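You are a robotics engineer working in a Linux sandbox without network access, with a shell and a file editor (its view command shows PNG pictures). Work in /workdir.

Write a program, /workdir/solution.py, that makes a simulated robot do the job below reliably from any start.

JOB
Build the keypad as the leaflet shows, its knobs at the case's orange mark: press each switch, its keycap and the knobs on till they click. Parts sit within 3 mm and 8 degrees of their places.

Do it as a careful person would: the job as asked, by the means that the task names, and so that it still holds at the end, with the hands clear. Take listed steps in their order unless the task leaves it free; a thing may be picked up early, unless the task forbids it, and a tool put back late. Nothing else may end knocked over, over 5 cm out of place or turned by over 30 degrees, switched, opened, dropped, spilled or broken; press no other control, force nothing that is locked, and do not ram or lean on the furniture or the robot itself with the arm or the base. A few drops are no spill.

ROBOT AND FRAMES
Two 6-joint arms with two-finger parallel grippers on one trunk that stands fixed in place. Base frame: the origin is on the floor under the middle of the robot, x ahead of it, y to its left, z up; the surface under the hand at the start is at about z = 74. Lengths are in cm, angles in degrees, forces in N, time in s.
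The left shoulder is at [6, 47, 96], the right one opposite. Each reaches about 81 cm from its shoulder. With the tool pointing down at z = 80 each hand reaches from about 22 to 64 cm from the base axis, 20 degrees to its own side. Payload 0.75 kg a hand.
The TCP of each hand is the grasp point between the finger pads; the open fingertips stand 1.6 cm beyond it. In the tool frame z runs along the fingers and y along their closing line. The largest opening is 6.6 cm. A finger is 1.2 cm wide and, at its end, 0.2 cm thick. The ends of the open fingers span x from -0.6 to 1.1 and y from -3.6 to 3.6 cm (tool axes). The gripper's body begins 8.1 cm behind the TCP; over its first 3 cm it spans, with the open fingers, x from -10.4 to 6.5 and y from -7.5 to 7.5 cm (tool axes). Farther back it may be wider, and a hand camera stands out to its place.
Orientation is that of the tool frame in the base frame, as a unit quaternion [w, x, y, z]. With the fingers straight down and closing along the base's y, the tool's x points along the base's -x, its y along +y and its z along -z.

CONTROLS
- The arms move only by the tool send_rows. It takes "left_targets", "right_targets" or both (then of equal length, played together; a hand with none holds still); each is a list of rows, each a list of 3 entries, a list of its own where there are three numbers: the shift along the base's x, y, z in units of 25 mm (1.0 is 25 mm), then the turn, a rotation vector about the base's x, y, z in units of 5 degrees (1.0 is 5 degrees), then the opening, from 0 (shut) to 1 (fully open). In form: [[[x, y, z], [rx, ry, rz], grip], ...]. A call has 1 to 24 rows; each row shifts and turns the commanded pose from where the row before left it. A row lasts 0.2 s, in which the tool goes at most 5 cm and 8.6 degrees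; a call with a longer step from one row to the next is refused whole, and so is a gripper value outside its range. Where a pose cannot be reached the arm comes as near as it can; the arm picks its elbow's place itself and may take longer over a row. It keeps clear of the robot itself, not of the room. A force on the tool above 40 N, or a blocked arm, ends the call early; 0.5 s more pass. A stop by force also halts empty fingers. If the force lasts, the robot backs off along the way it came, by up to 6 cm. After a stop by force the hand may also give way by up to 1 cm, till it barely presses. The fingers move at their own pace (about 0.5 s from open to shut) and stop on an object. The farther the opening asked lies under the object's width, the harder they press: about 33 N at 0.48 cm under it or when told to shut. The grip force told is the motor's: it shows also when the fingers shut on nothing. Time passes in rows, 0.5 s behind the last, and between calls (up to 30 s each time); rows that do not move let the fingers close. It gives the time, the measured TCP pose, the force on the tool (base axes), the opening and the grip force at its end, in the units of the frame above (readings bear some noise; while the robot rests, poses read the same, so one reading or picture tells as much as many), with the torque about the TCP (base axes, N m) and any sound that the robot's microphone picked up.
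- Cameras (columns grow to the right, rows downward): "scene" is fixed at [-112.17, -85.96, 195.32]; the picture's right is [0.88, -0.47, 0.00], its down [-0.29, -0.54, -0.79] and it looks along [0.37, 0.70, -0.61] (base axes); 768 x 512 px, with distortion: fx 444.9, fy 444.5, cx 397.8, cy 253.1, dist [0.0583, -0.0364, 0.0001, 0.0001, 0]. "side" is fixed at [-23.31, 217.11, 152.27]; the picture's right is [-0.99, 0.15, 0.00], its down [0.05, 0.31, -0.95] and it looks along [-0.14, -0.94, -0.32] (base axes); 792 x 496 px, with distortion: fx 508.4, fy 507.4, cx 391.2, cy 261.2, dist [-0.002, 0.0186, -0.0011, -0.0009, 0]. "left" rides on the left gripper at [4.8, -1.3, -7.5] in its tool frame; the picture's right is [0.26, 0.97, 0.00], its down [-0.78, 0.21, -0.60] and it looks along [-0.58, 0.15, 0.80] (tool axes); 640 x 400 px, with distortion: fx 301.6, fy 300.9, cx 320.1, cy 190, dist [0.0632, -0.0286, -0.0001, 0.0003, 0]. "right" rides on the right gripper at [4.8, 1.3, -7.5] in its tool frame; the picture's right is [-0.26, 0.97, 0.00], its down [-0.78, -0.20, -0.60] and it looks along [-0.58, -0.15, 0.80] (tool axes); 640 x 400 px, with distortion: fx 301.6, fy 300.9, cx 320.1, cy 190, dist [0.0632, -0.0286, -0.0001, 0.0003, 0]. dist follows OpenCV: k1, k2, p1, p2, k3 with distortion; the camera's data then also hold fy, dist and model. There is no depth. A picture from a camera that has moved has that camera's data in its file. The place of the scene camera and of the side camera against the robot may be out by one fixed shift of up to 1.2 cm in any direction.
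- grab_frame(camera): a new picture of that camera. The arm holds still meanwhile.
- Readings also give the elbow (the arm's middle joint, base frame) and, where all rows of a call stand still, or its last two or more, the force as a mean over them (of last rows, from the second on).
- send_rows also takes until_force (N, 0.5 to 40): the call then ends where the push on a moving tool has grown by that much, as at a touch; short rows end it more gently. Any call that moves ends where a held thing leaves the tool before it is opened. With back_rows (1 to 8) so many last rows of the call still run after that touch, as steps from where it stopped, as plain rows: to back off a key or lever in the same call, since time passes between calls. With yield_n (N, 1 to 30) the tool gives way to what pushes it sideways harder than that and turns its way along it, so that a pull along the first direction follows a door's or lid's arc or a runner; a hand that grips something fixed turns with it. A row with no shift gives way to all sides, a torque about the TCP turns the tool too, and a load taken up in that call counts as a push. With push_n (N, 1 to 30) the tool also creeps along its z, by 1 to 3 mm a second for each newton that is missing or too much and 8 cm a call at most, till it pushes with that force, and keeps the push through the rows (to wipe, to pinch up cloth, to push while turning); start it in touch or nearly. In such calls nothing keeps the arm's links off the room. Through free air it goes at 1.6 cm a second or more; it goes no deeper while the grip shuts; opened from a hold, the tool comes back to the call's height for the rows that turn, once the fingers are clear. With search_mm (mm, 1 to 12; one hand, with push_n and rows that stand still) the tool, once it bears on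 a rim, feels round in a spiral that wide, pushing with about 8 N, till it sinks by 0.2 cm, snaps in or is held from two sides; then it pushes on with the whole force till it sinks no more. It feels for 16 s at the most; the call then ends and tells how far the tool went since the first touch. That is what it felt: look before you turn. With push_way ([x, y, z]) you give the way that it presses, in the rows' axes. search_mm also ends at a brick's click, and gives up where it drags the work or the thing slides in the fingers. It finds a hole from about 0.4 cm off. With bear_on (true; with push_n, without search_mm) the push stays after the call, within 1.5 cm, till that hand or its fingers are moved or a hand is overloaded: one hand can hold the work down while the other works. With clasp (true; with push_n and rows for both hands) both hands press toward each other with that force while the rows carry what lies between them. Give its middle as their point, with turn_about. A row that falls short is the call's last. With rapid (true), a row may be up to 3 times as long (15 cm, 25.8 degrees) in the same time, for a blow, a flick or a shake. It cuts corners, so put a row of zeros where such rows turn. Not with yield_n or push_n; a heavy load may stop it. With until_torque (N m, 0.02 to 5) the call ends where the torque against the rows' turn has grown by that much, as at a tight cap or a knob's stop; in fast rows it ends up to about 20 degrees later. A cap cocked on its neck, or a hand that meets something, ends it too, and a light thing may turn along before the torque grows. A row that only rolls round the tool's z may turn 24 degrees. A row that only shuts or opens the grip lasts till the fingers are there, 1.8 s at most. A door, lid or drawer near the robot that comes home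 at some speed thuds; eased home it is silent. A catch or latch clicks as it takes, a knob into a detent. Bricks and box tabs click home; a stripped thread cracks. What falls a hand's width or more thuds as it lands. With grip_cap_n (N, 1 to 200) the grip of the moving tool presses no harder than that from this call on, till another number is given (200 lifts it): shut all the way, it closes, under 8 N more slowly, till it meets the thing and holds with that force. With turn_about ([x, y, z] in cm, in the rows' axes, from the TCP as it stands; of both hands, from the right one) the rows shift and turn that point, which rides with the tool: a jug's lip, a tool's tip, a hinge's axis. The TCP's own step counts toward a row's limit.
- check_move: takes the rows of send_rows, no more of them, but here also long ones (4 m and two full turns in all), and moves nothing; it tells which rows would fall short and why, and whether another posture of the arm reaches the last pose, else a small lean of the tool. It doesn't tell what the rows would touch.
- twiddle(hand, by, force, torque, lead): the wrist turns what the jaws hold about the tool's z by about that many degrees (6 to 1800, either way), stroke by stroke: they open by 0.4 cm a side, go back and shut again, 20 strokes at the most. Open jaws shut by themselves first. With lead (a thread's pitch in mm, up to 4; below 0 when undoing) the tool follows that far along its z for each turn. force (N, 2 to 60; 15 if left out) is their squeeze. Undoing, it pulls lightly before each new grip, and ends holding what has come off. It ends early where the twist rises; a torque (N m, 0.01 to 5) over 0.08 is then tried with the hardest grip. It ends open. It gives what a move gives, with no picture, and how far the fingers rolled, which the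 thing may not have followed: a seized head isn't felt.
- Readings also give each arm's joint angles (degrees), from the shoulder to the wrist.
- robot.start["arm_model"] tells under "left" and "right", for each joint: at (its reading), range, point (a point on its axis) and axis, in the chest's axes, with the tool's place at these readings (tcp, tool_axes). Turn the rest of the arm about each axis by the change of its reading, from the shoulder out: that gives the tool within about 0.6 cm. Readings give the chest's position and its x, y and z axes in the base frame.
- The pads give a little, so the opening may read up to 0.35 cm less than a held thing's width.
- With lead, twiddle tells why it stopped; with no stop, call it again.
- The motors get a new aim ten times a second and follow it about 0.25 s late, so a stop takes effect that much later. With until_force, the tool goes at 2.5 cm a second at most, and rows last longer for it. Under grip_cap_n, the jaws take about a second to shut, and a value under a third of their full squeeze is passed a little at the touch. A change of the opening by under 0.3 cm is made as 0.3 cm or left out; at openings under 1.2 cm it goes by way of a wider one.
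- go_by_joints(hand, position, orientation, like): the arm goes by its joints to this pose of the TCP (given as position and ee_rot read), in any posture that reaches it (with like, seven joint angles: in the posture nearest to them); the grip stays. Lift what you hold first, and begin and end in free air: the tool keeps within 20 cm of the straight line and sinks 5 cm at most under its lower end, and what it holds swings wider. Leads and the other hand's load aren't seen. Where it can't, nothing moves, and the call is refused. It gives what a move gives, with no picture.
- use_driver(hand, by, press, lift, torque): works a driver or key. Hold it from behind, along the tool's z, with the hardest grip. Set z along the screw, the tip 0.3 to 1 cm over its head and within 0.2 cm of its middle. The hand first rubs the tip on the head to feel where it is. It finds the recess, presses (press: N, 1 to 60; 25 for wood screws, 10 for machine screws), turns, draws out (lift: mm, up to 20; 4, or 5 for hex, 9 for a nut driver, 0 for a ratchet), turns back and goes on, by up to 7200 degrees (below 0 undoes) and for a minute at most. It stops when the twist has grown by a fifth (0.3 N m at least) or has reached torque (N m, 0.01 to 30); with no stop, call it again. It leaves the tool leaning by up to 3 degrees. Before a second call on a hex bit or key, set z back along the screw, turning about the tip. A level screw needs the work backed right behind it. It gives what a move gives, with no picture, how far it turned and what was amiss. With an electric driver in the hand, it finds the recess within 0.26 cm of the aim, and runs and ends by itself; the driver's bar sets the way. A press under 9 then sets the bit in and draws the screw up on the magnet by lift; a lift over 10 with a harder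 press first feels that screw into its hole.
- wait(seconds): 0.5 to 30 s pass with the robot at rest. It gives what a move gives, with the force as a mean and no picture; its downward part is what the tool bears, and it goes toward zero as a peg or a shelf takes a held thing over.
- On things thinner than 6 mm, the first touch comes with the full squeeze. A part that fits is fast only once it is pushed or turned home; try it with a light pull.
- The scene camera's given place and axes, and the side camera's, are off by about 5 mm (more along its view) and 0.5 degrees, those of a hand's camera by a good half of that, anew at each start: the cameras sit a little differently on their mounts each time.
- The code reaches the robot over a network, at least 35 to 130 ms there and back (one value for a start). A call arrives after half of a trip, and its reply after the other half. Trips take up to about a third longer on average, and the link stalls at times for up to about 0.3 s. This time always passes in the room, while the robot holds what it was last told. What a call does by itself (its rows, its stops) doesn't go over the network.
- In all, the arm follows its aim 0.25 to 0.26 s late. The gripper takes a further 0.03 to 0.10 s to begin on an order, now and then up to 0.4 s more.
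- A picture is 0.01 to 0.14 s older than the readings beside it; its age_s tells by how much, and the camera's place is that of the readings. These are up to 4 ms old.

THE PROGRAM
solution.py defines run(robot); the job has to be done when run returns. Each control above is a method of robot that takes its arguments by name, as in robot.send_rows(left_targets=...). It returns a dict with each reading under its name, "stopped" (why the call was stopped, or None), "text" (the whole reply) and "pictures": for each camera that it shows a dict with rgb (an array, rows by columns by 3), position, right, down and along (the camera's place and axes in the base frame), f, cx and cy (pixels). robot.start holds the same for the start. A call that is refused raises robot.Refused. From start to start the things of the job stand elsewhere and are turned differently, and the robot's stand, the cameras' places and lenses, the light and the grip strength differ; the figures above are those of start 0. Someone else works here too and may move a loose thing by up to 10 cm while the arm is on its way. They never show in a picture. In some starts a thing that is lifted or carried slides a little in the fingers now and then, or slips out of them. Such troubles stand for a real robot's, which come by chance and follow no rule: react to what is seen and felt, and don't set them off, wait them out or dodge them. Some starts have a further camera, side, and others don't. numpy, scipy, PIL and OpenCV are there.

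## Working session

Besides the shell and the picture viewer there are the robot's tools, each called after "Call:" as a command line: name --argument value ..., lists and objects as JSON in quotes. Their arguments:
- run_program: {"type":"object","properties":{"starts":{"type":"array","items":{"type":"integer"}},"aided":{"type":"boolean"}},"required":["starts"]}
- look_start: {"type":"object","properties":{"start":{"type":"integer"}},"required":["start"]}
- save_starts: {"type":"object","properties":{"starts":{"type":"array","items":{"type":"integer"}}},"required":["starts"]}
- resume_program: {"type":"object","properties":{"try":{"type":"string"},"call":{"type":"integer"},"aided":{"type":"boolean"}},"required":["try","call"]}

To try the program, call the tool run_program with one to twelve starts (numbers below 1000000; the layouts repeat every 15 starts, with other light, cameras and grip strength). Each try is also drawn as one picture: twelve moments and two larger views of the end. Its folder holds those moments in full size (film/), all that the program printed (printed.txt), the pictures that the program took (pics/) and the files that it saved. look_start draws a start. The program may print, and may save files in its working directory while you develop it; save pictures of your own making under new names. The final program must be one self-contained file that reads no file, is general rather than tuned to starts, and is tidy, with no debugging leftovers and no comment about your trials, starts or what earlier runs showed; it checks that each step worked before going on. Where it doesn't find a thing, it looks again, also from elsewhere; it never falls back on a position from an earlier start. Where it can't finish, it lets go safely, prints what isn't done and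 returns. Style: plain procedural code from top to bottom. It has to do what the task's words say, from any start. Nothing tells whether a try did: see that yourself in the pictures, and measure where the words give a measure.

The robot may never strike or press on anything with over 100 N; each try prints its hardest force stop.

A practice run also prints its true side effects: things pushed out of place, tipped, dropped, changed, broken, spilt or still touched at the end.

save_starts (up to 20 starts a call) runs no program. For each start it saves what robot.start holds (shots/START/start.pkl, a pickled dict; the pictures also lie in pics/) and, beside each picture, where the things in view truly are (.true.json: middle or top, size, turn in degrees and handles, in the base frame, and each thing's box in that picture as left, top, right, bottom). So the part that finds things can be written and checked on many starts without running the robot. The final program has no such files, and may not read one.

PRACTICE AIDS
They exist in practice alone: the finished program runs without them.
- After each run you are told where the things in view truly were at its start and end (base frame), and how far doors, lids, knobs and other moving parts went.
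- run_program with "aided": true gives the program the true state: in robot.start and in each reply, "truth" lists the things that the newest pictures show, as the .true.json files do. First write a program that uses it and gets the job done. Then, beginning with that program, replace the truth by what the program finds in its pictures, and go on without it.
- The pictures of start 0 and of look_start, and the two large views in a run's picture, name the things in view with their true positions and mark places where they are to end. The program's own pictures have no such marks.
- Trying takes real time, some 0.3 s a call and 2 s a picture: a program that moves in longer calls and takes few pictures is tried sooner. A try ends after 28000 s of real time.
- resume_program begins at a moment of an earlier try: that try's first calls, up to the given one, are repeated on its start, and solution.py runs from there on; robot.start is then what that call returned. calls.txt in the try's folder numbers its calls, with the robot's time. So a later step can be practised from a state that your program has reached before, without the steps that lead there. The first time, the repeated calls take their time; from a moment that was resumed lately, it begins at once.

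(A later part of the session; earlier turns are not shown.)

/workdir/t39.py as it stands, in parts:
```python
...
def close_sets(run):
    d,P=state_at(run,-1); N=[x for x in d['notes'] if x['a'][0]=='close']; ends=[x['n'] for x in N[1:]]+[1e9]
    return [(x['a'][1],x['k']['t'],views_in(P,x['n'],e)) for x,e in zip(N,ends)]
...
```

```bash
cd /workdir && cat p4.py p5.py
```

```text
# ---------------------------------------------------------------- finding things

SMALL = ("switch", "cap", "knob")
# Where the right hand looks over the bench from: x, y, z, yaw and lean. The left hand mirrors it.
OVERVIEWS = ((42, -26, 97, -90, -25), (48, -26, 97, -45, -25), (37, -20, 95, 15, -12), (42, -18, 92, 90, -10),
             (42, -10, 97, 135, -25), (48, -10, 97, 180, -25), (48, -36, 95, 175, -25))
# Closer views for the calibration: yaw against the arm, lean and distance.
CLOSE_VIEWS = ((140, -5, 9), (100, -15, 11), (50, 0, 8), (0, 15, 8), (-10, -20, 11), (-60, -5, 8), (-140, -20, 9))


def fit_thing(views, thing, reach=1.0):
    """Corrects a thing's pose if the views show it within reach (cm) of where it is expected."""
    contours, kind = outline_of(thing), thing["kind"]
    turn = {"knob": 0.01, "cap": 15, "switch": 15}.get(kind, 3)
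    pose, _ = max((search(views, contours, thing["pose"] @ level([0, 0, 0], yaw), [reach, reach, 0, 0, 0, turn])
                   for yaw in ((0, 30, -30) if turn == 15 else (0,))), key=lambda found: found[1])
    pose, _ = search(views, contours, pose, [0.2, 0.2, 0, 0, 0, turn / 3])
    if tilt_of(pose) > 2.5:
        expected, loose = pose, [0.3, 3, 1]
    else:
        expected, loose = level(pose[:3, 3], yaw_of(pose)), [0.01] * 3 if kind in SMALL else [0.15, 0.3, 0.3]
    pose, support = refine(views, contours, pose, expected, [1, 1, *loose, turn])
    found = len(support) > 35 and support.mean() > 0.72
    note("fit", thing["name"], found, n=len(support), sup=support.mean() if len(support) else 0, moved=(pose - thing["pose"])[:3, 3], yaw=yaw_of(inv(thing["pose"]) @ pose), tilt=tilt_of(pose), show=(views[-1], contours, pose))
    if found:
        thing["pose"] = pose
    return found


def outline_of(thing):
    return keypad_contours() if thing["kind"] == "case" else contours_of(thing)


def built_solids(thing):
    return [apply(thing["seat"], solid) for solid in SOLIDS[thing["kind"]]] if thing["built"] else []


def keypad_contours():
    """The contours of the case with what is built in so far."""
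    board, plate = built_solids(THINGS["board"]), built_solids(THINGS["plate"])
    if not board:
        return CONTOURS["case"]
    parts = [thing for thing in THINGS.values() if thing["built"] and thing["kind"] in SMALL]
    on_top = board[1:] + [solid for part in parts for solid in built_solids(part)[:2]]
    contours = union("dark", SOLIDS["case"], on_top + board[:1] + plate)
    if not plate:
        return contours + [(tone, solid + [0, 0, PAD_TOP], on_top + WALLS) for tone, solid, _ in CONTOURS["board"]]
    top = BOARD_TOP + PLATE_THICK
    contours += [("light", plate[0], on_top + WALLS), ("light", box(9, 2, [top]), on_top + [box(7, 3, [top])])]
    contours += [("dark", hole + [0, 0, BOARD_TOP], on_top) for hole in HOLES]
    for part in parts:
        around = [solid for other in parts if other is not part for solid in built_solids(other)[:2]] + board[1:]
        contours += contours_of(part, part["seat"], around)
    return contours


def mosaic(views, height):
    """The bench from straight above, as it looks at this height, and the place of each pixel."""
    places = np.stack(np.meshgrid(*[np.arange(*ends, 0.25) for ends in BENCH.T], [height], indexing="ij"), -1)[:, :, 0]
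    total, weights = np.full(places.shape, 1e-12), 1e-12
    for view in views:
        eye = eye_of(view)
        seen = apply(inv(eye), places)
        pixels, distance = project(view, seen.reshape(-1, 3)).reshape(*seen.shape[:2], 2), norm(seen, axis=2)
        weight = sample(view["clear"], pixels, cv2.INTER_NEAREST) * (seen[..., 2] > 0.6 * distance)
        weight = (weight * (eye[2, 3] - height) ** 6 / distance ** 8)[..., None]
        total, weights = total + weight * sample(view["image"], pixels), weights + weight
    return total / weights, places


def gap_to(solid, points):
    """How far points lie outside a solid's footprint."""
    low, high = solid.min(0)[:2], solid.max(0)[:2]
    return norm(np.maximum(np.maximum(low - points[..., :2], points[..., :2] - high), 0), axis=-1)


def gap_from(thing, points):
    return gap_to(SOLIDS[thing["kind"]][0], apply(inv(thing["pose"]), points))


def loose_things():
    return [thing for thing in THINGS.values() if thing["pose"] is not None and not thing["built"]]


def room_at(points, but=None):
    """How far points are from the nearest thing on the bench."""
    return np.min([gap_from(thing, points) for thing in loose_things() if thing is not but]
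                  + [np.full(points.shape[:-1], 99.0)], 0)


def likely_poses(views, thing, height):
    """The poses at this height whose outline the mosaic shows best: dark for the case, light for the plate."""
    kind = thing["kind"]
    image, places = mosaic(views, height + SOLIDS[kind][0][:, 2].max())
    image = np.minimum(image[..., 2], 1.4) if kind == "plate" else -np.clip(image.mean(2), 0.5, 0.85)
    hollow = box(8.1, 0.75, [0]) if kind == "plate" else SOLIDS["plate"][0] * THINGS["plate"]["built"]
    patch = np.stack(np.meshgrid(*[np.arange(-11, 11.1, 0.25)] * 2, [0], indexing="ij"), -1)[:, :, 0]
    yaws, scores = range(0, 180, 3), []
    for yaw in yaws:
        points = apply(level([0, 0, 0], -yaw), patch)
        gap = gap_to(SOLIDS[kind][0], points)
        inside = (gap == 0) & (gap_to(hollow, points) > 0)
        outside = (gap < 1) & ~inside
        scores.append(cv2.filter2D(image, -1, inside / inside.sum() - outside / outside.sum()))
    best, poses = np.max(scores, 0) * (room_at(places, thing) > 1), []
    for _ in range(3):
        peak = np.unravel_index(best.argmax(), best.shape)
        poses.append(level([*places[peak][:2], height], yaws[np.argmax(scores, 0)[peak]]))
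        best *= gap_from(dict(thing, pose=poses[-1]), places) > 1
    return poses


def find_large(views, thing, pose):
    """Finds the case, the board or the plate near this pose, either way round. A part that fell may lie aslant."""
    kind, views, ends = thing["kind"], best_views(views, pose), []
    spans = np.array([1.2, 1.2, 0, 0, 0, 3] if kind == "case" else [1.2, 1.2, 1, 15, 6, 3])
    for yaw in (0, 180):
        end = pose @ level([0, 0, 0], yaw)
        for scale in (1, 0.6, 0.3, 0.15):
            end, _ = search(views, outline_of(thing), end, scale * spans, 2)
        # The mark, the squares and the holes tell one end from the other.
        ends.append(search(views, CONTOURS[kind][-1 if kind == "case" else 1:], end, [0.15, 0.15, 0, 0, 0, 0]))
    (_, worse), (pose, better) = sorted(ends, key=lambda end: end[1])
    note("ends", kind, scores=[worse, better])
    trial = dict(thing, pose=pose)
    if better > worse + 0.1 and fit_thing(views, trial):
        thing["pose"] = trial["pose"]


def sight_of(view, points):
    """How well a view shows these points."""
    seen = apply(inv(eye_of(view)), points)
    distances = norm(seen, axis=1)
    return (is_clear(view, project(view, seen)) * (seen[:, 2] > 0.6 * distances) / distances).mean()


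def best_views(views, pose):
    """The views that show a long thing at this pose best."""
    return sorted(views, key=lambda view: -sight_of(view, apply(pose, [[x, 0, 1] for x in range(-9, 10, 2)])))[:4]


def find_small(landmarks, thing):
    """Finds a switch, a cap or a knob among the landmarks that no other thing accounts for."""
    for mark in landmarks:
        if (mark["kind"], mark["colour"]) == (thing["kind"], thing["colour"]) and room_at(mark["position"], thing) > 0.3:
            trial = dict(thing, pose=level([*mark["position"][:2], HOLDER_TOP if thing["kind"] == "switch" else TABLE], 0))
            views = [spot["view"] for spot in sorted(mark["spots"], key=lambda spot: spot["distance"])[:3]]
            if fit_thing(views, trial, 0.4):
                thing["pose"] = trial["pose"]
                return


def find_missing(views):
    """Looks in these views for every thing whose place isn't known, beginning with those that are easy to tell."""
    landmarks = landmarks_from([spot for view in views for spot in spots_in(view)], 0.8)
    case, board, plate, *parts = THINGS.values()
    for part in parts:
        if part["pose"] is None:
            find_small(landmarks, part)
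    squares, pose = board_among(landmarks)
    if board["pose"] is None and squares:
        find_large(views, board, pose)
    for thing, height in ((plate, REST_TOP), (plate, TABLE), (case, TABLE)):
        poses = likely_poses(views, thing, height) if thing["pose"] is None else []
        while poses and thing["pose"] is None:
            find_large(views, thing, poses.pop(0))


def viewpoint(hand, point, yaw, lean, distance):
    """A pose from which the hand's camera sees a point between the open fingers."""
    return pointing_down(point, bearing(hand, point) + yaw, lean) @ frame(distance * np.array([0.3, 0.1 * SIDE[hand], -0.95]))


def park(hand):
    home = pointing_down([32, -44 * SIDE[hand], 92], 0)
    if norm((hand_pose(hand) - home)[:3, 3]) > 6:
        rise(hand)
        travel(hand, home)


def take_turn(hand):
    """Clears the bench of the other hand, and brings this one up to travel."""
    park("left" if hand == "right" else "right")
    rise(hand)


def overview(hand):
    take_turn(hand)
    for x, y, z, yaw, lean in OVERVIEWS:
        travel(hand, pointing_down([x, y * SIDE[hand], z], yaw * SIDE[hand], lean))
        yield look(hand)


def look_round():
    """Finds all loose things anew."""
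    views = [view for hand in SIDE for view in overview(hand)]
    for thing in loose_things():
        if thing["kind"] != "case" or not fit_thing(best_views(views, thing["pose"]), thing):
            thing["pose"] = None
    find_missing(views)
    note("found", [name for name, thing in THINGS.items() if thing["pose"] is None])


def survey():
    """Looks over the bench with both hands, calibrates them, and gives the views."""
    views = []
    for hand in ("left", "right"):
        own = list(overview(hand))
        fit_camera(hand, own)
        landmarks = landmarks_from([spot for view in own for spot in spots_in(view)], 3.0)
        points = [mark["position"] for mark in landmarks]
        for yaw, lean, distance in CLOSE_VIEWS:
            for index, point in enumerate(points):
                pose = viewpoint(hand, np.r_[point[:2], REST_TOP + 1], yaw * SIDE[hand], lean, distance)
                if leeway(hand, pose) > 3:
                    points.append(points.pop(index))
                    travel(hand, pose)
                    own.append(look(hand))
                    break
        views += own
    calibrate([spot for view in views for spot in spots_in(view)])
    return views


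# ---------------------------------------------------------------- planning grips
# A grip is the pose of the hand in the frame of the thing; the fingers close along the thing's y.

WIDTHS = {"case": 6.2, "board": 4.0, "plate": 4.0, "switch": 1.5, "cap": 1.75, "knob": 1.98}
GRIP_HEIGHTS = {"case": 0.3, "board": -0.12, "plate": 0.03, "switch": 0.7, "cap": 0.25, "knob": 0.5}
SEAT_HEIGHTS = {"case": 0.0, "board": PAD_TOP, "plate": BOARD_TOP, "switch": BOARD_TOP, "cap": BOARD_TOP + 1.2, "knob": BOARD_TOP + 0.7}


def list_things():
    """The things of the job, in the leaflet's order."""
    entries = [(kind, kind, None, 0.0) for kind in ("case", "board", "plate")]
    entries += [(f"{colour} {kind}", kind, colour, x) for kind in ("switch", "cap") for colour, x in KEY_X.items()]
    entries += [(f"{which} knob", "knob", "yellow", x) for which, x in zip(("inner", "outer"), SHAFT_X)]
    THINGS.clear()
    for name, kind, colour, x in entries:
        THINGS[name] = {"name": name, "kind": kind, "colour": colour, "seat": frame([x, 0, SEAT_HEIGHTS[kind]]),
                        "pose": None, "origin": None, "built": False, "done": False}


def seat_of(thing):
    return THINGS["case"]["pose"] @ thing["seat"]


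def pick_options(hand, thing):
    """All grips, each with the best of the poses that the thing may be taken to have, and with its cost.
    A small part may be taken by any side, and a little askew: the fingers turn it square."""
    kind = thing["kind"]
    ways = list(itertools.product((0, 180), range(-33, 46, 3), (0, 8, -8) if kind == "switch" else (0,)))
    grips = np.array([frame([0, 0, GRIP_HEIGHTS[kind] + 0.5 * abs(np.sin(radians(lean)))], radians([roll, 0, 0]))
                      @ pointing_down([0, 0, 0], yaw, lean) for yaw, lean, roll in ways])
    askew = range(0, 90, 15) if kind == "knob" else (0, 8, -8) if kind in SMALL else (0,)
    turns = list(itertools.product(range(0, 360, 90) if kind in SMALL else (0,), askew))
    poses = np.array([thing["pose"] @ level([0, 0, 0], quarter + extra) for quarter, extra in turns])
    sides = np.array([[x, y * (WIDTHS[kind] / 2 + 0.8), 0] for x in (-0.7, 0.7) for y in (-1, 1)])
    room = np.array([room_at(apply(pose, sides), thing).min() for pose in poses])
    costs = 30 * np.maximum(0.8 - room, 0) + [0 if kind == "knob" else abs(extra) / 3 for _, extra in turns]
    costs = costs[:, None] + strain(hand, poses[:, None] @ grips)
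    # With the camera underneath, a leaning hand sees its load from the side and judges it less well.
    slants = [max(lean / 12, -lean / 17) ** 2 + abs(roll) / 2 for _, lean, roll in ways]
    return grips, poses[costs.argmin(0)], costs.min(0) + slants


def carry_costs(hand, options, targets):
    """For each target pose and each grip: the cost of bringing the thing there."""
    grips, _, costs = options
    table = np.full((len(targets), len(grips)), np.inf)
    table[:, np.isfinite(costs)] = strain(hand, targets[:, None] @ grips[np.isfinite(costs)])
    return table + costs


def plan_carry(thing, targets, extra=0.0):
    """The cheapest way to bring a thing to one of these poses: cost, hand, grip, the thing's pose and the target."""
    plans = []
    for hand in SIDE:
        grips, poses, _ = options = pick_options(hand, thing)
        costs = carry_costs(hand, options, targets) + np.reshape(extra, (-1, 1))
        target, grip = np.unravel_index(costs.argmin(), costs.shape)
        plans.append((costs.min(), hand, grips[grip], poses[grip], targets[target]))
    return min(plans, key=lambda plan: plan[0])


def slide_poses(start, moves, share):
    """Where a thing is after a share of each of these moves: x and y in cm, and a turn in degrees."""
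    poses = np.tile(start, (len(moves), 1, 1))
    poses[:, :3, :3] = Rotation.from_euler("z", share * moves[:, 2:], degrees=True).as_matrix() @ start[:3, :3]
    poses[:, :2, 3] += share * moves[:, :2]
    return poses


def plan_case():
    """Chooses where to slide the case so that the hands can build well. Gives what that gains, the hand, the grip,
    the move (x, y and turn), the points that the case sweeps, and the caps and knobs that lie in its way."""
    case = THINGS["case"]
    start = level(case["pose"][:3, 3], yaw_of(case["pose"]))
    moves = np.array([[0, 0, 0]] + [[x - start[0, 3], y - start[1, 3], turn] for x in np.arange(27, 49, 1.5)
                                    for y in range(-8, 16, 2) for turn in range(-96, 97, 12)])
    rim = np.array([[x, y, 0, 1] for x in range(-10, 11, 2) for y in (-3.1, 0, 3.1)])
    stages = np.stack([slide_poses(start, moves, share) for share in np.linspace(0, 1, 13)], 1)
    swept = np.einsum("nsij,kj->nski", stages, rim)[..., :3]
    costs, in_way = np.where(swept[..., 0].min((1, 2)) > 21, 4 * np.maximum(23 - swept[:, -1, :, 0].min(1), 0) ** 2, np.inf), []
    parts = [thing for thing in loose_things() if thing is not case]
    for part in parts:
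        gaps = gap_from(part, swept).min(2) - 1.2 * (part["kind"] == "switch")
        crowding = np.where(gaps.min(1) < min(1.2, gaps[0, 0] - 0.2), np.inf, 4 * np.maximum(3.5 - gaps[:, -1], 0) ** 2)
        in_way.append((crowding > 12) & (part["kind"] in ("cap", "knob")))
        costs += np.where(in_way[-1], 12, crowding)
    free = np.isfinite(costs)
    for part in parts:
        own = [carry_costs(hand, pick_options(hand, part), stages[free, -1] @ part["seat"]).min(1) for hand in SIDE]
        costs[free] += np.minimum(np.min(own, 0), 16 if part["kind"] in ("cap", "knob") else 60)
    plans = []
    for hand in SIDE:
        options = pick_options(hand, case)
        total = costs[free, None] + carry_costs(hand, options, stages[free, -1])
        for stage in range(2, 12, 2):
            total[leeway(hand, stages[free, stage, None] @ options[0]) < 1] = np.inf
        move, grip = np.unravel_index(total.argmin(), total.shape)
        move = np.flatnonzero(free)[move]
        plans.append((min(costs[0], 999) - total.min(), hand, options[0][grip], moves[move], swept[move].reshape(-1, 3),
                      [part for part, blocks in zip(parts, in_way) if blocks[move]]))
    return max(plans, key=lambda plan: plan[0])


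def plan_aside(thing, seat, swept):
    """The cheapest way to bring a cap or a knob to a free place, clear of these points, and from there to its seat."""
    stands = [apply(other["origin"], [[x * SOLIDS[other["kind"]][0][:, 0].max(), 0, 0] for x in np.linspace(-1, 1, 9)])
              for other in THINGS.values() if other["origin"] is not None and other["origin"][2, 3] > TABLE + 0.5]
    places = np.array([[x, y, TABLE] for x in range(27, 52, 3) for y in range(-24, 25, 3)])
    places = [place for place in places[room_at(places, thing) > 4]
              if all(norm((points - place)[:, :2], axis=1).min() > 5.5 for points in stands + [swept])]
    if not places:
        raise Trouble(f"there is no free place for the {thing['name']}")
    onward = [plan_carry(dict(thing, pose=frame(place)), seat[None])[0] for place in places]
    targets = np.array([level(place, yaw) for place in places for yaw in range(0, 360, 30)])
    return plan_carry(thing, targets, np.repeat(onward, 12) + 0.02 * norm((targets - thing["pose"])[:, :2, 3], axis=1))


def plan_press(top):
    """The hand that presses best on this place, its pose in the place's frame, and the point of its tips that touches."""
    plans = []
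    for hand, yaw, lean in itertools.product(SIDE, range(0, 360, 30), range(-24, 25, 6)):
        corner = np.array([0.4 * np.sign(lean), 0, 0])
        spot = pointing_down([0, 0, 0], yaw, lean) @ frame(-corner)
        way = inv(HANDS[hand]["aim"]) @ top @ spot
        cost = strain(hand, raised(top @ spot, -2)) + (lean / 8) ** 2 + 0.02 * norm(way[:3, 3]) + 0.5 * norm(turn_of(way))
        plans.append((cost, hand, spot, corner))
    return min(plans, key=lambda plan: plan[0])[1:]
```

```bash
cd /workdir && cat p6.py dev.py off.py t39.py exp.py mkr.py ev.py
```

```text
# ---------------------------------------------------------------- picking and placing

# How far above its seat a part first meets what it goes into.
ENTRIES = {"board": 0.7, "plate": 0.55, "switch": 0.55, "cap": 0.4, "knob": 1.0}


def look_from(hand, pose):
    if norm((hand_pose(hand) - pose)[:2, 3]) > 2 or norm(turn_of(inv(pose) @ hand_pose(hand))) > radians(10):
        take_turn(hand)
        travel(hand, above(pose))
    glide(hand, pose)
    return look(hand)


def confirm(view, thing):
    if not fit_thing([view], thing):
        thing["pose"] = None
        raise Trouble(f"the {thing['name']} isn't where it was")


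def fit_held(view, thing):
    """Measures how a thing sits in the fingers. It can turn only about the place where they pinch it."""
    state, hand_at = HANDS[view["hand"]], true_pose(view["hand"], view["joints"])
    pinch = frame(state["grip"][:3, 3])
    contours, expected = contours_of(thing, inv(pinch)), hand_at @ inv(state["grip"]) @ pinch
    if thing["kind"] == "plate":    # in the hand's shadow its rim is no lighter than the table
        contours = contours[1:]
    roll = {"switch": 6, "plate": 0.5}.get(thing["kind"], 1)
    doubt = [0.15, 0.04, 0.06, roll, 1.5, 1] if thing["kind"] in SMALL else [0.5, 0.05, 0.15, roll, 3, 0.5]
    pose, _ = search([view], contours, expected, [0.4, 0.1, 0.1, 2 * roll, 0, 0] if thing["kind"] in SMALL else [0.5, 0, 0.3, 0, 8, 0])
    pose, support = refine([view], contours, pose, expected, doubt)
    note("held", thing["name"], n=len(support), sup=support.mean(), d=np.r_[(inv(expected) @ pose)[:3, 3], degrees(turn_of(inv(expected) @ pose))], tilt=tilt_of(pose), show=(view, contours, pose))
    if support.mean() > 0.72:
        state["grip"] = pinch @ inv(pose) @ hand_at
    state["load"] = [apply(inv(state["grip"]), solid) for solid in SOLIDS[thing["kind"]]]
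    return without_load(view)


def without_load(view):
    state = HANDS[view["hand"]]
    blank_out(view, inv(state["camera"]), state["load"])
    return view


def holds(hand, thing):
    return abs(reading(hand, "gripper_width") - WIDTHS[thing["kind"]] + 0.1) < 0.35


def pick(hand, thing, grip, taken_as):
    state = HANDS[hand]
    turned = inv(thing["pose"]) @ taken_as
    state["opening"] = WIDEST
    confirm(look_from(hand, hover(taken_as @ grip)), thing)
    state["opening"] = min(WIDTHS[thing["kind"]] + 1.0, WIDEST)
    thing["origin"] = thing["pose"] @ turned
    descend(hand, thing["origin"] @ grip, np.zeros(3), 0.11 if thing["kind"] == "switch" else 0.16)
    # Fingers that snap shut on a switch jolt its neighbours off the holder.
    set_fingers(hand, 0, grip_cap_n=4)
    set_fingers(hand, 0, grip_cap_n=200)
    note("grip", thing["name"], width=reading(hand, "gripper_width"), lean=degrees(np.arcsin(-grip[2, 0])))
    if not holds(hand, thing):
        let_go(hand)
        raise Trouble(f"the fingers missed the {thing['name']}")
    state.update(held=thing, grip=frame((inv(thing["origin"]) @ hand_pose(hand) - grip)[:3, 3] * [1, 0, 1]) @ grip)
    return fit_held(look(hand), thing)


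def let_go(hand, room=1.4):
    HANDS[hand].update(held=None, load=[])
    set_fingers(hand, reading(hand, "gripper_width") + room)
    rise(hand)
    set_fingers(hand, WIDEST)


def slide_case(hand, grip, move):
    case = THINGS["case"]
    pick(hand, case, grip, case["pose"])
    poses = [slide_poses(case["pose"], move[None], share)[0] @ HANDS[hand]["grip"]
             for share in np.r_[0, eased(int(6 + max(1.5 * norm(move[:2]), abs(move[2]) / 3)))]]
    joints = joints_for(hand, np.array(poses)) + radians(SLIDING_LEAD)
    play(hand, joint_path(hand, joints[0], 3) + [forward(hand, angles) for angles in joints])
    push(hand, read_joints(hand), -3)
    reached = hand_pose(hand) @ inv(HANDS[hand]["grip"])
    case["pose"] = level([*reached[:2, 3], TABLE], yaw_of(reached))
    let_go(hand)
    confirm(look(hand), case)


def lower(hand, target, entry, tolerance):
    """Lowers what the hand holds toward a target pose, lined up by this height above it, till it rests.
    Gives how far above the target that is."""
    grip = HANDS[hand]["grip"]
    point, goal = inv(grip)[:3, 3], target[:3, 3]
    descend(hand, raised(target @ grip, entry + 0.2), point, tolerance)
    for _ in range(6):
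        miss = goal - apply(hand_pose(hand), point)
        if ROBOT["sounds"] or miss[2] > 0.15 or reading(hand, "ft_force")[2] > 8:
            break
        steer(hand, np.r_[np.clip(miss[:2], -0.15, 0.15), np.clip(miss[2], -0.7, -0.3)])
    note("sunk", _, at=apply(inv(target) @ hand_pose(hand), point), f=reading(hand, "ft_force"))
    return apply(hand_pose(hand), point)[2] - goal[2]


def snapped():
    return ROBOT["sounds"][-1:] in (["snap"], ["click"])


def goes_in(hand, thing, target):
    """Tries to set a part in. A cap or a knob would topple from its stem, so it is pressed on while it is held."""
    height = lower(hand, target, ENTRIES[thing["kind"]], 0.11)
    if thing["kind"] not in ("cap", "knob"):
        return height < ENTRIES[thing["kind"]] - 0.12
    for _ in range(6 if height < 0.7 * ENTRIES[thing["kind"]] else 0):
        if not snapped() and reading(hand, "ft_force")[2] < 19:
            steer(hand, np.array([0, 0, -0.25]))
    note("onstem", snapped(), at=(inv(target) @ hand_pose(hand) @ inv(HANDS[hand]["grip"]))[:3, 3], f=reading(hand, "ft_force"))
    return snapped()


def put_down(hand, thing, target):
    fit_held(look_from(hand, hover(target @ HANDS[hand]["grip"])), thing)
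    lower(hand, target, 0.4, 0.12 if thing["kind"] == "switch" else 0.5)
    thing["pose"] = target
    let_go(hand)
    confirm(look_from(hand, hover(target @ HANDS[hand]["grip"])), thing)


def move_aside(thing, plan):
    _, hand, grip, taken_as, target = plan
    pick(hand, thing, grip, taken_as)
    rise(hand)
    put_down(hand, thing, target)


def check_seat(view, thing):
    """Makes sure that a view shows a part in its place on the keypad."""
    around = [solid for other in THINGS.values() for solid in built_solids(other)
              if other["kind"] in SMALL and other["seat"][0, 3] != thing["seat"][0, 3]]
    contours = contours_of(thing, around=[apply(inv(thing["seat"]), solid) for solid in (around if thing["kind"] in SMALL else WALLS)])
    seat = seat_of(thing)
    pose, _ = search([view], contours, seat, [0.2, 0.2, 0, 0, 0, 8 * (thing["kind"] in ("switch", "cap"))])
    pose, support = refine([view], contours, pose, seat, [0.3, 0.3, 0.05, 0.3, 0.3, 8 * (thing["kind"] != "knob") + 0.1])
    off = inv(seat) @ pose
    corners = SOLIDS[thing["kind"]][0]
    thing["built"] = len(support) > 15 and support.mean() > 0.72 and norm(apply(off, corners) - corners, axis=1).max() < 0.3
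    note("truth", thing["name"])
    note("home", thing["name"], thing["built"], n=len(support), sup=support.mean(), d=np.r_[off[:3, 3], degrees(turn_of(off))], far=norm(apply(off, corners) - corners, axis=1).max(), show=(view, contours, pose))
    if not thing["built"]:
        thing["pose"] = raised(seat, 0.3)
        raise Trouble(f"the {thing['name']} doesn't sit in its place")


def look_past_load(hand, thing, view):
    """The board and the plate hide the case below them, so the hand moves aside to see that it is still there."""
    case = THINGS["case"]
    rim = apply(case["pose"], [[x, y, 1] for x in range(-10, 11, 2) for y in (-3, 3)])
    poses = [above(seat_of(thing) @ level([x, y, 0], yaw) @ HANDS[hand]["grip"])
             for x in range(-12, 13, 4) for y in range(-12, 13, 4) for yaw in (-30, 0, 30)]
    poses = [pose for pose in poses if leeway(hand, pose) > 0]
    poses.sort(key=lambda pose: -sight_of(dict(view, joints=joints_for(hand, pose)), rim))
    for pose in poses[:9:4]:
        rise(hand)
        travel(hand, pose)
        if fit_thing([without_load(look(hand))], dict(case), 0.6):
            return
    case["pose"] = None
    raise Trouble("the case isn't where it was")


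def fit_in(hand, thing):
    state, case = HANDS[hand], THINGS["case"]
    spot = thing["seat"] @ state["grip"]
    for nudge in (0, 0, 0.12, -0.12):
        rise(hand)
        ROBOT["sounds"].clear()
        view = fit_held(look_from(hand, hover(case["pose"] @ spot)), thing)
        if thing["kind"] in SMALL:
            confirm(view, case)
        if goes_in(hand, thing, seat_of(thing) @ frame([nudge, 0, 0])):
            break
    else:
        raise Trouble(f"the {thing['name']} doesn't go in")
    thing["built"] = True
    let_go(hand, 2.5)
    check_seat(look_from(hand, hover(case["pose"] @ spot)), thing)
    thing["done"] = thing["kind"] not in SMALL or snapped()


def press(thing):
    """Presses a part home with the shut fingertips."""
    case = THINGS["case"]
    top = thing["seat"] @ frame([0, 0, 0.1 + max(solid[:, 2].max() for solid in SOLIDS[thing["kind"]])])
    hand, spot, corner = plan_press(case["pose"] @ top)
    HANDS[hand]["opening"] = WIDEST
    confirm(look_from(hand, hover(case["pose"] @ top @ spot)), case)
    HANDS[hand]["opening"] = 0
    descend(hand, raised(case["pose"] @ top @ spot, 0.3), corner, 0.17)
    steer(hand, np.array([0, 0, -0.65]))
    joints = read_joints(hand)
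    log = []
    for force in range(3, 25, 2):
        push(hand, joints, force, 3)
        log.append(reading(hand, "ft_force")[2])
        if snapped() or norm(reading(hand, "ft_force")) > 31:
            break
    note("pressed", thing["name"], ROBOT["sounds"][:], fz=np.round(log).astype(int), f=reading(hand, "ft_force"), at=apply(inv(case["pose"] @ top) @ hand_pose(hand), corner))
    push(hand, joints, 0)
    rise(hand)
    set_fingers(hand, WIDEST)
    check_seat(look_from(hand, hover(case["pose"] @ top @ spot)), thing)
    thing["done"] = snapped()


def place_case():
    """The case is too heavy to lift, so it is slid to where both hands reach it well."""
    case = THINGS["case"]
    gain, hand, grip, move, swept, in_way = plan_case()
    note("slide", gain, hand, move, [part["name"] for part in in_way])
    if gain < 8:
        case["done"] = True
    elif in_way:
        seat = slide_poses(case["pose"], move[None], 1)[0] @ in_way[0]["seat"]
        move_aside(in_way[0], plan_aside(in_way[0], seat, swept))
    else:
        slide_case(hand, grip, move)


def recover(hand):
    """Brings a hand back into free air, and puts back what it still holds."""
    thing = HANDS[hand]["held"]
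    if not thing or thing["built"] or thing["kind"] in ("case", "holder"):
        let_go(hand)
    rise(hand)
    take_command(hand)
    if HANDS[hand]["held"] and holds(hand, thing):
        put_down(hand, thing, thing["origin"])
    elif HANDS[hand]["held"]:
        thing["pose"] = None
        let_go(hand)


def advance(thing):
    """Takes the next step toward building a part in."""
    case = THINGS["case"]
    if case["pose"] is None or thing["pose"] is None:
        return look_round()
    if thing["built"]:
        return press(thing)
    if not case["done"]:
        return place_case()
    seat = seat_of(thing)
    cost, hand, grip, taken_as, _ = plan_carry(thing, seat[None])
    note("plan", thing["name"], cost, hand)
    if cost > 4 and thing["kind"] in ("cap", "knob"):
        detour = plan_aside(thing, seat, seat[None, :3, 3])
        if detour[0] < cost + 2 and thing["origin"] is None:
            return move_aside(thing, detour)
    if np.isinf(cost):
        case["done"] = False
        raise Trouble(f"the {thing['name']} is out of reach")
    if thing["kind"] in SMALL:
        pick(hand, thing, grip, taken_as)
    else:
        confirm(look_from(hand, hover(seat @ grip)), case)
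        look_past_load(hand, thing, pick(hand, thing, grip, taken_as))
    fit_in(hand, thing)


def build_in(thing):
    """Works on a part till it is built in, or till too many steps have failed."""
    upset = False
    note("begin", thing["name"])
    for _ in range(12):
        try:
            if upset:
                recover(ROBOT["hand"])
            upset = False
            advance(thing)
        except (Trouble, ROBOT["robot"].Refused) as trouble:
            note("TROUBLE", str(trouble))
            upset = True
        if thing["done"]:
            return True
    return False


def run(robot):
    ROBOT.update(robot=robot, reply=robot.start, sounds=[], hand="right")
    for hand in SIDE:
        wake(hand)
    for hand in SIDE:
        take_command(hand)
    list_things()
    find_missing(survey())
    note("found", [name for name, thing in THINGS.items() if thing["pose"] is None])
    for thing in list(THINGS.values())[1:]:
        if not build_in(thing):
            break
    for hand in SIDE:
        park(hand)
    print("Not done:", [name for name, thing in THINGS.items() if not thing["done"]])


import pickle, time, copy, sys
np.set_printoptions(precision=2,suppress=True,linewidth=200)
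LOG=[]; NOTES=[]
def sound(): return ROBOT['reply'].get('heard') or ''
def note(*a,**k):
    if 'show' in k:
        v,c,p=k['show']; S=inv(eye_of(v))@p; k['show']=(v['lens'],project(v,apply(S,contour_points(v,S,c)[0])))
    NOTES.append(dict(a=a,k=k,n=len(LOG),t=ROBOT['reply'].get('time_s'),state=copy.deepcopy((HANDS,THINGS))))
class Spy:
    def __init__(s,r): s.r=r; s.start=r.start; s.Refused=r.Refused
    def __getattr__(s,name):
        def f(**kw):
            r=getattr(s.r,name)(**kw); g=sys._getframe(1); tag=[]
            while g and len(tag)<7: tag.append(g.f_code.co_name); g=g.f_back
            LOG.append(dict(name=name,kw=kw,r=r if name=='grab_frame' else {k:v for k,v in r.items() if k!='pictures'},tag=tag,cmd={h:HANDS[h]['aim'].copy() for h in HANDS}))
            if r.get('heard') or r.get('stopped'): note('EVENT',tag[1],r.get('heard'),r.get('stopped'))
            return r
        return f
_run=run
def run(robot):
    try: _run(Spy(robot))
    except Trouble as t: note('TROUBLE',str(t))
    finally: print([x['a'][1] for x in NOTES if x['a'][0]=='TROUBLE']); pickle.dump(dict(log=LOG,start=robot.start,notes=NOTES),open('log.pkl','wb'))
# offline harness
import sys,glob,pickle,time
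src=''.join(open(f).read() for f in sorted(glob.glob('/workdir/p[0-9].py')))
exec(compile(src,'/workdir/all.py','exec')); open('/workdir/all.py','w').write(src)
import lg
def note(*a,**k): pass
from dv import zoom,tile
np.set_printoptions(precision=2,suppress=True,linewidth=200)
def begin(start):
    ROBOT.update(reply=start); out=[]
    for h in SIDE:
        out.append(wake(h))
    return out
def mkview(p):
    ROBOT['reply']=p['r']; v=view_from(p['h'],p['pic']); v['truth']=p['truth']; return v
def vec(T): return np.r_[T[:3,3],degrees(turn_of(T))]
def over(view,items,at=None,rad=2,size=370,gamma=.7,text=''):
    E=inv(eye_of(view)); pts=[(project(view,apply(E@T,contour_points(view,E@T,c)[0])),(0,255,0) if k%2==0 else (255,0,255)) for k,(c,T) in enumerate(items)]
    if at is None: b=(0,0,640,400)
    else: X=apply(E,[at]); u=np.clip(project(view,X)[0],0,[640,400]); r=min(300,300*rad/max(X[0,2],1)); b=(u[0]-r,u[1]-r,u[0]+r,u[1]+r)
    im=zoom(view['lens']['rgb'],b,size/(b[2]-b[0]),pts=pts,gamma=gamma,ticks=False); cv2.putText(im,text,(3,14),0,.45,(0,255,255)); return im
def truths(V):
    T={}
    for v in V:
        for t in v['truth'] or []:
            n=t['name']; T[n+str(t['centre']) if 'knob' in n else n]=t
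    return T
def marks(T):
    M=[]
    for n,t in T.items():
        if 'keycap' in n or 'key switch' in n: M.append((n.split()[0],'cap' if 'cap' in n else 'switch',np.array(t['centre'])))
        if 'knob' in n: M.append(('yellow','knob',np.array(t['centre'])))
        if n=='keypad board': M+=[(c,'square',apply(level(t['centre'],t['yaw']),[-7.4+2.2*i,0,-.7])) for i,c in enumerate(COLOURS)]
    return M
def survey_of(run):
    d,P=lg.load(run); begin(d['start']); V=[mkview(p) for p in P]; S=[s for v in V for s in spots_in(v)]; calibrate(S); return V,S,truths(V)
def truecal(S,T,verbose=True,sag=False):
    M=marks(T); obs={h:[] for h in SIDE}
    for m in landmarks_from(S,1.5):
        e,k,X=min((norm(m['position']-X),k,tuple(X)) for c,k,X in M if c==m['colour'])
        if e<2.5 and k!='knob':
            for s in m['spots']: obs[s['view']['hand']].append((s,np.r_[X[:2],SPOT_HEIGHTS[k]]))
    db=np.r_[radians([3]*6+[.3]*3),.2,.2,.2,1,1,1,.01,.01]
    for h in SIDE:
        st=HANDS[h]; sp=[o[0] for o in obs[h]]; X=np.array([o[1] for o in obs[h]])
        def f(v):
            p=v*db; st.update(offsets=p[:6],camera=frame(turn=p[6:9])@st['mount'],shift=p[9:12]); o,w=sight_lines(sp); return np.r_[np.cross(apply(frame(p[12:15],[*p[15:],0]),X-shoulder(h))+shoulder(h)-o,w).ravel()/.05,v]
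        s=least_squares(f,np.zeros(17),loss='soft_l1'); r=f(s.x)
        if verbose: print('  true',h,degrees(st['offsets']),st['shift'],degrees(s.x*db)[6:9],'base',(s.x*db)[12:15],degrees(s.x*db)[15:],'res',np.percentile(norm(r[:-17].reshape(-1,3),axis=1)*.05,[50,90]),len(sp))
def things_true(S,T):
    "truth things moved into the calibrated frame"
    M=marks(T); A=[];B=[]
    for m in landmarks_from(S,.8):
        e,k,X=min((norm(m['position']-X),k,tuple(X)) for c,k,X in M if c==m['colour'])
        if e<2 and len(m['spots'])>2 and k!='knob': A.append(X[:2]); B.append(m['position'][:2])
    A=np.array(A)@[1,1j];B=np.array(B)@[1,1j]; r=np.vdot(A-A.mean(),B-B.mean()); r/=abs(r); t=B.mean()-r*A.mean(); G=level([t.real,t.imag,0],degrees(np.angle(r))); out=[]
    for n,t in T.items():
        for key,kind,z in(('keycap','cap',74),('key switch','switch',HOLDER_TOP),('knob','knob',74),('keypad case','case',74),('keypad board','board',75.8),('switch plate','plate',75.8),('switch holder','holder',74)):
            if key in n: out.append(dict(kind=kind,colour=n.split()[0],pose=G@level([*t['centre'][:2],z],t['yaw'])))
    return out,G
def cached(run):
    import os
    f=f'/tmp/cal_{run}.pkl'; d,P=lg.load(run); begin(d['start']); V=[mkview(p) for p in P]; S=[s for v in V for s in spots_in(v)]
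    if os.path.exists(f): HANDS.update(pickle.load(open(f,'rb')))
    else: calibrate(S); pickle.dump(HANDS,open(f,'wb'))
    return V,S,truths(V)
RUNS=('015_start0','015_start1','015_start3','015_start22')
def state_at(run,note_i):
    import copy
    d,P=lg.load(run); H,T=copy.deepcopy(d['notes'][note_i]['state']); HANDS.update(H); list_things()
    for k in THINGS: THINGS[k].update({a:b for a,b in T[k].items() if a!='seat'})
    return d,P
def views_in(P,a,b): return [mkview(p) for p in P if a<=p['i']<b]
from off import *
def close_sets(run):
    d,P=state_at(run,-1); N=[x for x in d['notes'] if x['a'][0]=='close']; ends=[x['n'] for x in N[1:]]+[1e9]
    return [(x['a'][1],x['k']['t'],views_in(P,x['n'],e)) for x,e in zip(N,ends)]
if __name__=='__main__':
    ims=[]
    for n,t,V in close_sets(sys.argv[1]):
        for v in (V*3)[:3]: ims.append(over(v,[],at=t['centre'],rad=2.4,size=172,text=n[:3]+' %d'%t['tilt']))
    tile(ims,9)
TN=lambda n:('brass knob' if 'knob' in n else n.replace(' switch',' key switch').replace(' cap',' keycap'))
def main():
    rng=np.random.default_rng(int(ROBOT['reply']['time_s']))
    parts=[t for t in THINGS.values() if t['kind'] in SMALL]
    spots=[np.array([x,y,TABLE]) for x in (30,38,46) for y in range(-30,31,8)]
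    spots=[p for p in spots if room_at(p)>4.5]
    print(len(spots))
    for t,p in zip(parts,spots*2):
        try:
            cost,hand,grip,taken,target=plan_carry(t,np.array([level(p,y) for y in range(0,360,30)]))
            if np.isinf(cost):
                cost,hand,grip,taken,target=plan_carry(t,np.array([level(q,y) for q in spots for y in range(0,360,30)]))
            pick(hand,t,grip,taken); rise(hand); travel(hand,raised(target@grip,9)@frame(turn=radians(rng.normal(0,6,3))))
            HANDS[hand].update(held=None,load=[],opening=WIDTHS[t['kind']]+.4)
            glide(hand,frame([*rng.normal(0,2,2),1])@hand_pose(hand),8); set_fingers(hand,WIDEST)
        except Trouble as e: print(e); let_go(ROBOT['hand']); take_command(ROBOT['hand'])
    note('dropped')
    T={}
    for h in SIDE:
        for v in overview(h):
            for t in LOG[-1]['r']['truth']:
                if 'key switch' in t['name'] or 'keycap' in t['name'] or 'knob' in t['name']: T[t['name']+(str(np.round(np.array(t['centre'][:2])/3)) if 'knob' in t['name'] else '')]=t
    note('overviewed')
    for n,t in sorted(T.items(),key=lambda x:x[1]['centre'][1]):
        print(n,t['centre'],t['tilt'],t['foot_top_z']); h='right' if t['centre'][1]<0 else 'left'; take_turn(h); note('close',n,t=t)
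        for yaw in (0,120,-120):
            for lean in (0,-15,15,-30,30):
                pose=viewpoint(h,np.array(t['centre']),yaw,lean,8)
                if leeway(h,pose)>1: travel(h,pose); look(h); break
# python mkr.py RUN CALL : solution.py that restores the state and runs exp.main
import sys,lg,pickle,glob
d,P=lg.load(sys.argv[1]); n=int(sys.argv[2]); H,T=[x for x in d['notes'] if x['n']<=n][-1]['state']
for h in H:
    H[h]['aim']=d['log'][n-1]['cmd'][h]
    for e in d['log'][:n]:
        if h+'_targets' in e['kw']: H[h]['opening']=e['kw'][h+'_targets'][-1][2]*6.6
src=''.join(open(f).read() for f in sorted(glob.glob('p[0-9].py')))+'\n'+open('exp.py').read()+f'''
def run(robot):
    H,T=pickle.loads({pickle.dumps((H,T))!r})
    list_things(); HANDS.update(H); ROBOT.update(robot=robot,sounds=[],hand="right",reply=robot.wait(seconds=.5))
    for k in THINGS: THINGS[k].update({{a:b for a,b in T[k].items() if a!='seat'}})
    note('resumed'); main()
'''+open('dev.py').read()
open('solution.py','w').write(src)
# python ev.py PREFIX... : events and troubles of runs
import sys,mkn,numpy as np
from nt import line
for name,d in mkn.notes(sys.argv[1:]):
    cur=''; out=[]
    for i,x in enumerate(d['notes']):
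        a=x['a']
        if a[0]=='begin': cur=a[1]
        if a[0]=='TROUBLE': out.append('#%d %s: T %s'%(i,cur,a[1][:50]))
        if a[0]=='EVENT' and (a[3] or a[2]!='snap'): out.append('#%d %s: %s %s %s'%(i,cur,a[1],a[2] or '',(a[3] or '').split(':')[-1][:28]))
        if a[0]=='held':
            v=x['k']['d']
            if np.abs(v[:3]).max()>.2 or abs(v[4])>3: out.append('#%d %s held %s'%(i,a[1],np.round(v,1)))
    T=d['notes'][-1]['state'][1]
    print(name,'t=%d'%d['notes'][-1]['t'],'last:',cur,'|',' | '.join(out[:int(__import__('os').environ.get('N',8))]))
```

```bash
cd /workdir && python t39.py 038_start14 && python - <<'E'
from t39 import *
for n,t,V in close_sets('038_start14'):
    print(n,t,len(V))
E
cat dv.py; nproc
```

```text
red key switch {'name': 'red key switch', 'centre': [30.2, -32.6, 74.8], 'size': [1.6, 1.6, 1.8], 'yaw': -141.0, 'tilt': 136, 'foot_top_z': [73.6, 76.0]} 3
blue keycap {'name': 'blue keycap', 'centre': [38.4, -31.3, 74.5], 'size': [1.8, 1.8, 1.1], 'yaw': -146.0, 'tilt': 0, 'foot_top_z': [74.0, 75.1]} 3
brass knob[ 15. -10.] {'name': 'brass knob', 'centre': [45.7, -29.4, 74.8], 'size': [2.0, 2.0, 1.6], 'yaw': -45.0, 'tilt': 0, 'foot_top_z': [74.0, 75.6]} 3
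yellow key switch {'name': 'yellow key switch', 'centre': [21.9, -27.2, 74.8], 'size': [1.6, 1.6, 1.8], 'yaw': -114.0, 'tilt': 97, 'foot_top_z': [73.9, 75.7]} 1
purple keycap {'name': 'purple keycap', 'centre': [33.3, -22.4, 74.6], 'size': [1.8, 1.8, 1.1], 'yaw': -43.0, 'tilt': 180, 'foot_top_z': [74.0, 75.1]} 3
green key switch {'name': 'green key switch', 'centre': [30.5, -13.9, 74.9], 'size': [1.6, 1.6, 1.8], 'yaw': -48.0, 'tilt': 0, 'foot_top_z': [74.0, 75.8]} 3
red keycap {'name': 'red keycap', 'centre': [49.1, -1.4, 74.5], 'size': [1.8, 1.8, 1.1], 'yaw': -167.0, 'tilt': 0, 'foot_top_z': [74.0, 75.1]} 3
blue key switch {'name': 'blue key switch', 'centre': [32.9, 1.3, 74.8], 'size': [1.6, 1.6, 1.8], 'yaw': 179.0, 'tilt': 80, 'foot_top_z': [73.9, 75.7]} 3
purple key switch {'name': 'purple key switch', 'centre': [32.8, 5.2, 74.8], 'size': [1.6, 1.6, 1.8], 'yaw': -109.0, 'tilt': 97, 'foot_top_z': [73.9, 75.7]} 3
yellow keycap {'name': 'yellow keycap', 'centre': [33.0, 18.3, 74.6], 'size': [1.8, 1.8, 1.1], 'yaw': -120.0, 'tilt': 180, 'foot_top_z': [74.0, 75.1]} 3
green keycap {'name': 'green keycap', 'centre': [29.2, 26.5, 74.9], 'size': [1.8, 1.8, 1.1], 'yaw': 179.0, 'tilt': 106, 'foot_top_z': [73.9, 75.9]} 3
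brass knob[14.  9.] {'name': 'brass knob', 'centre': [41.8, 26.8, 74.8], 'size': [2.0, 2.0, 1.6], 'yaw': 144.0, 'tilt': 180, 'foot_top_z': [74.0, 75.6]} 3
import pickle,cv2,numpy as np
np.set_printoptions(precision=3,suppress=True,linewidth=200)
def load(run):
    import glob
    d=pickle.load(open(glob.glob(f'runs/{run:03d}_*/log.pkl')[0] if isinstance(run,int) else f'runs/{run}/log.pkl','rb'))
    return d,[e for e in d['log'] if 'pic' in e]
def zoom(rgb,box,s,lines=(),pts=(),gamma=1.0,flip=True,ticks=True):
    x0,y0,x1,y1=[int(b) for b in box]
    pad=cv2.copyMakeBorder(rgb,400,400,400,400,cv2.BORDER_CONSTANT)
    im=cv2.resize(np.ascontiguousarray(pad[y0+400:y1+400,x0+400:x1+400,::-1]),None,fx=s,fy=s,interpolation=cv2.INTER_CUBIC)
    if gamma!=1: im=(255*(im/255.)**gamma).astype(np.uint8)
    f=lambda u:np.round(((np.clip(np.array(u),-3000,3000)-[x0,y0]+0.5)*s-0.5)*16).astype(np.int32)
    for u,c in lines: cv2.polylines(im,[f(u)],False,c,1,cv2.LINE_AA,4)
    for u,c in pts:
        for v in f(u): cv2.circle(im,tuple(int(a) for a in v),10,c,-1,cv2.LINE_AA,4)
    if flip: im=np.ascontiguousarray(im[::-1,::-1])
    if ticks:
        st=20 if s>2.5 else 50
        for x in range((x0//st+1)*st,x1,st):
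            X=int((x1-x-0.5)*s if flip else (x-x0+.5)*s); cv2.line(im,(X,0),(X,6),(0,255,255)); cv2.putText(im,str(x),(X-10,16),0,0.35,(0,255,255))
        for y in range((y0//st+1)*st,y1,st):
            Y=int((y1-y-0.5)*s if flip else (y-y0+.5)*s); cv2.line(im,(0,Y),(6,Y),(0,255,255)); cv2.putText(im,str(y),(8,Y+4),0,0.35,(0,255,255))
    return im
def tile(ims,cols,out='v/a.png'):
    h=max(i.shape[0] for i in ims); w=max(i.shape[1] for i in ims)
    ims=[cv2.copyMakeBorder(i,0,h-i.shape[0]+2,0,w-i.shape[1]+2,cv2.BORDER_CONSTANT) for i in ims]
    while len(ims)%cols: ims.append(np.zeros_like(ims[0]))
    cv2.imwrite(out,np.vstack([np.hstack(ims[i:i+cols]) for i in range(0,len(ims),cols)]))
def campose(pic):
    u,_,v=np.linalg.svd(np.array([pic['right'],pic['down'],pic['along']]).T); T=np.eye(4); T[:3,:3]=u@v; T[:3,3]=pic['position']; return T
def proj(pic,Xc):
    x=Xc[...,0]/Xc[...,2]; y=Xc[...,1]/Xc[...,2]; k1,k2,p1,p2,k3=pic['dist']; r=np.minimum(x*x+y*y,2.5); g=1+r*(k1+r*(k2+r*k3))
    return np.stack([pic['f']*(x*g+2*p1*x*y+p2*(r+2*x*x))+pic['cx'],pic['fy']*(y*g+p1*(r+2*y*y)+2*p2*x*y)+pic['cy']],-1)
def ap(T,X): return np.asarray(X)@T[:3,:3].T+T[:3,3]
def pose(x,y,z,yaw):
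    c,s=np.cos(np.radians(yaw)),np.sin(np.radians(yaw)); return np.array([[c,-s,0,x],[s,c,0,y],[0,0,1,z],[0,0,0,1.]])
inv=np.linalg.inv
def rect(cx,cy,hx,hy,z): return np.array([[cx-hx,cy-hy,z],[cx+hx,cy-hy,z],[cx+hx,cy+hy,z],[cx-hx,cy+hy,z],[cx-hx,cy-hy,z]],float)
def tr(e):
    out={}
    for t in e['truth']:
        n=t['name']; out[n+'2' if n in out else n]=t
    return out
2
```

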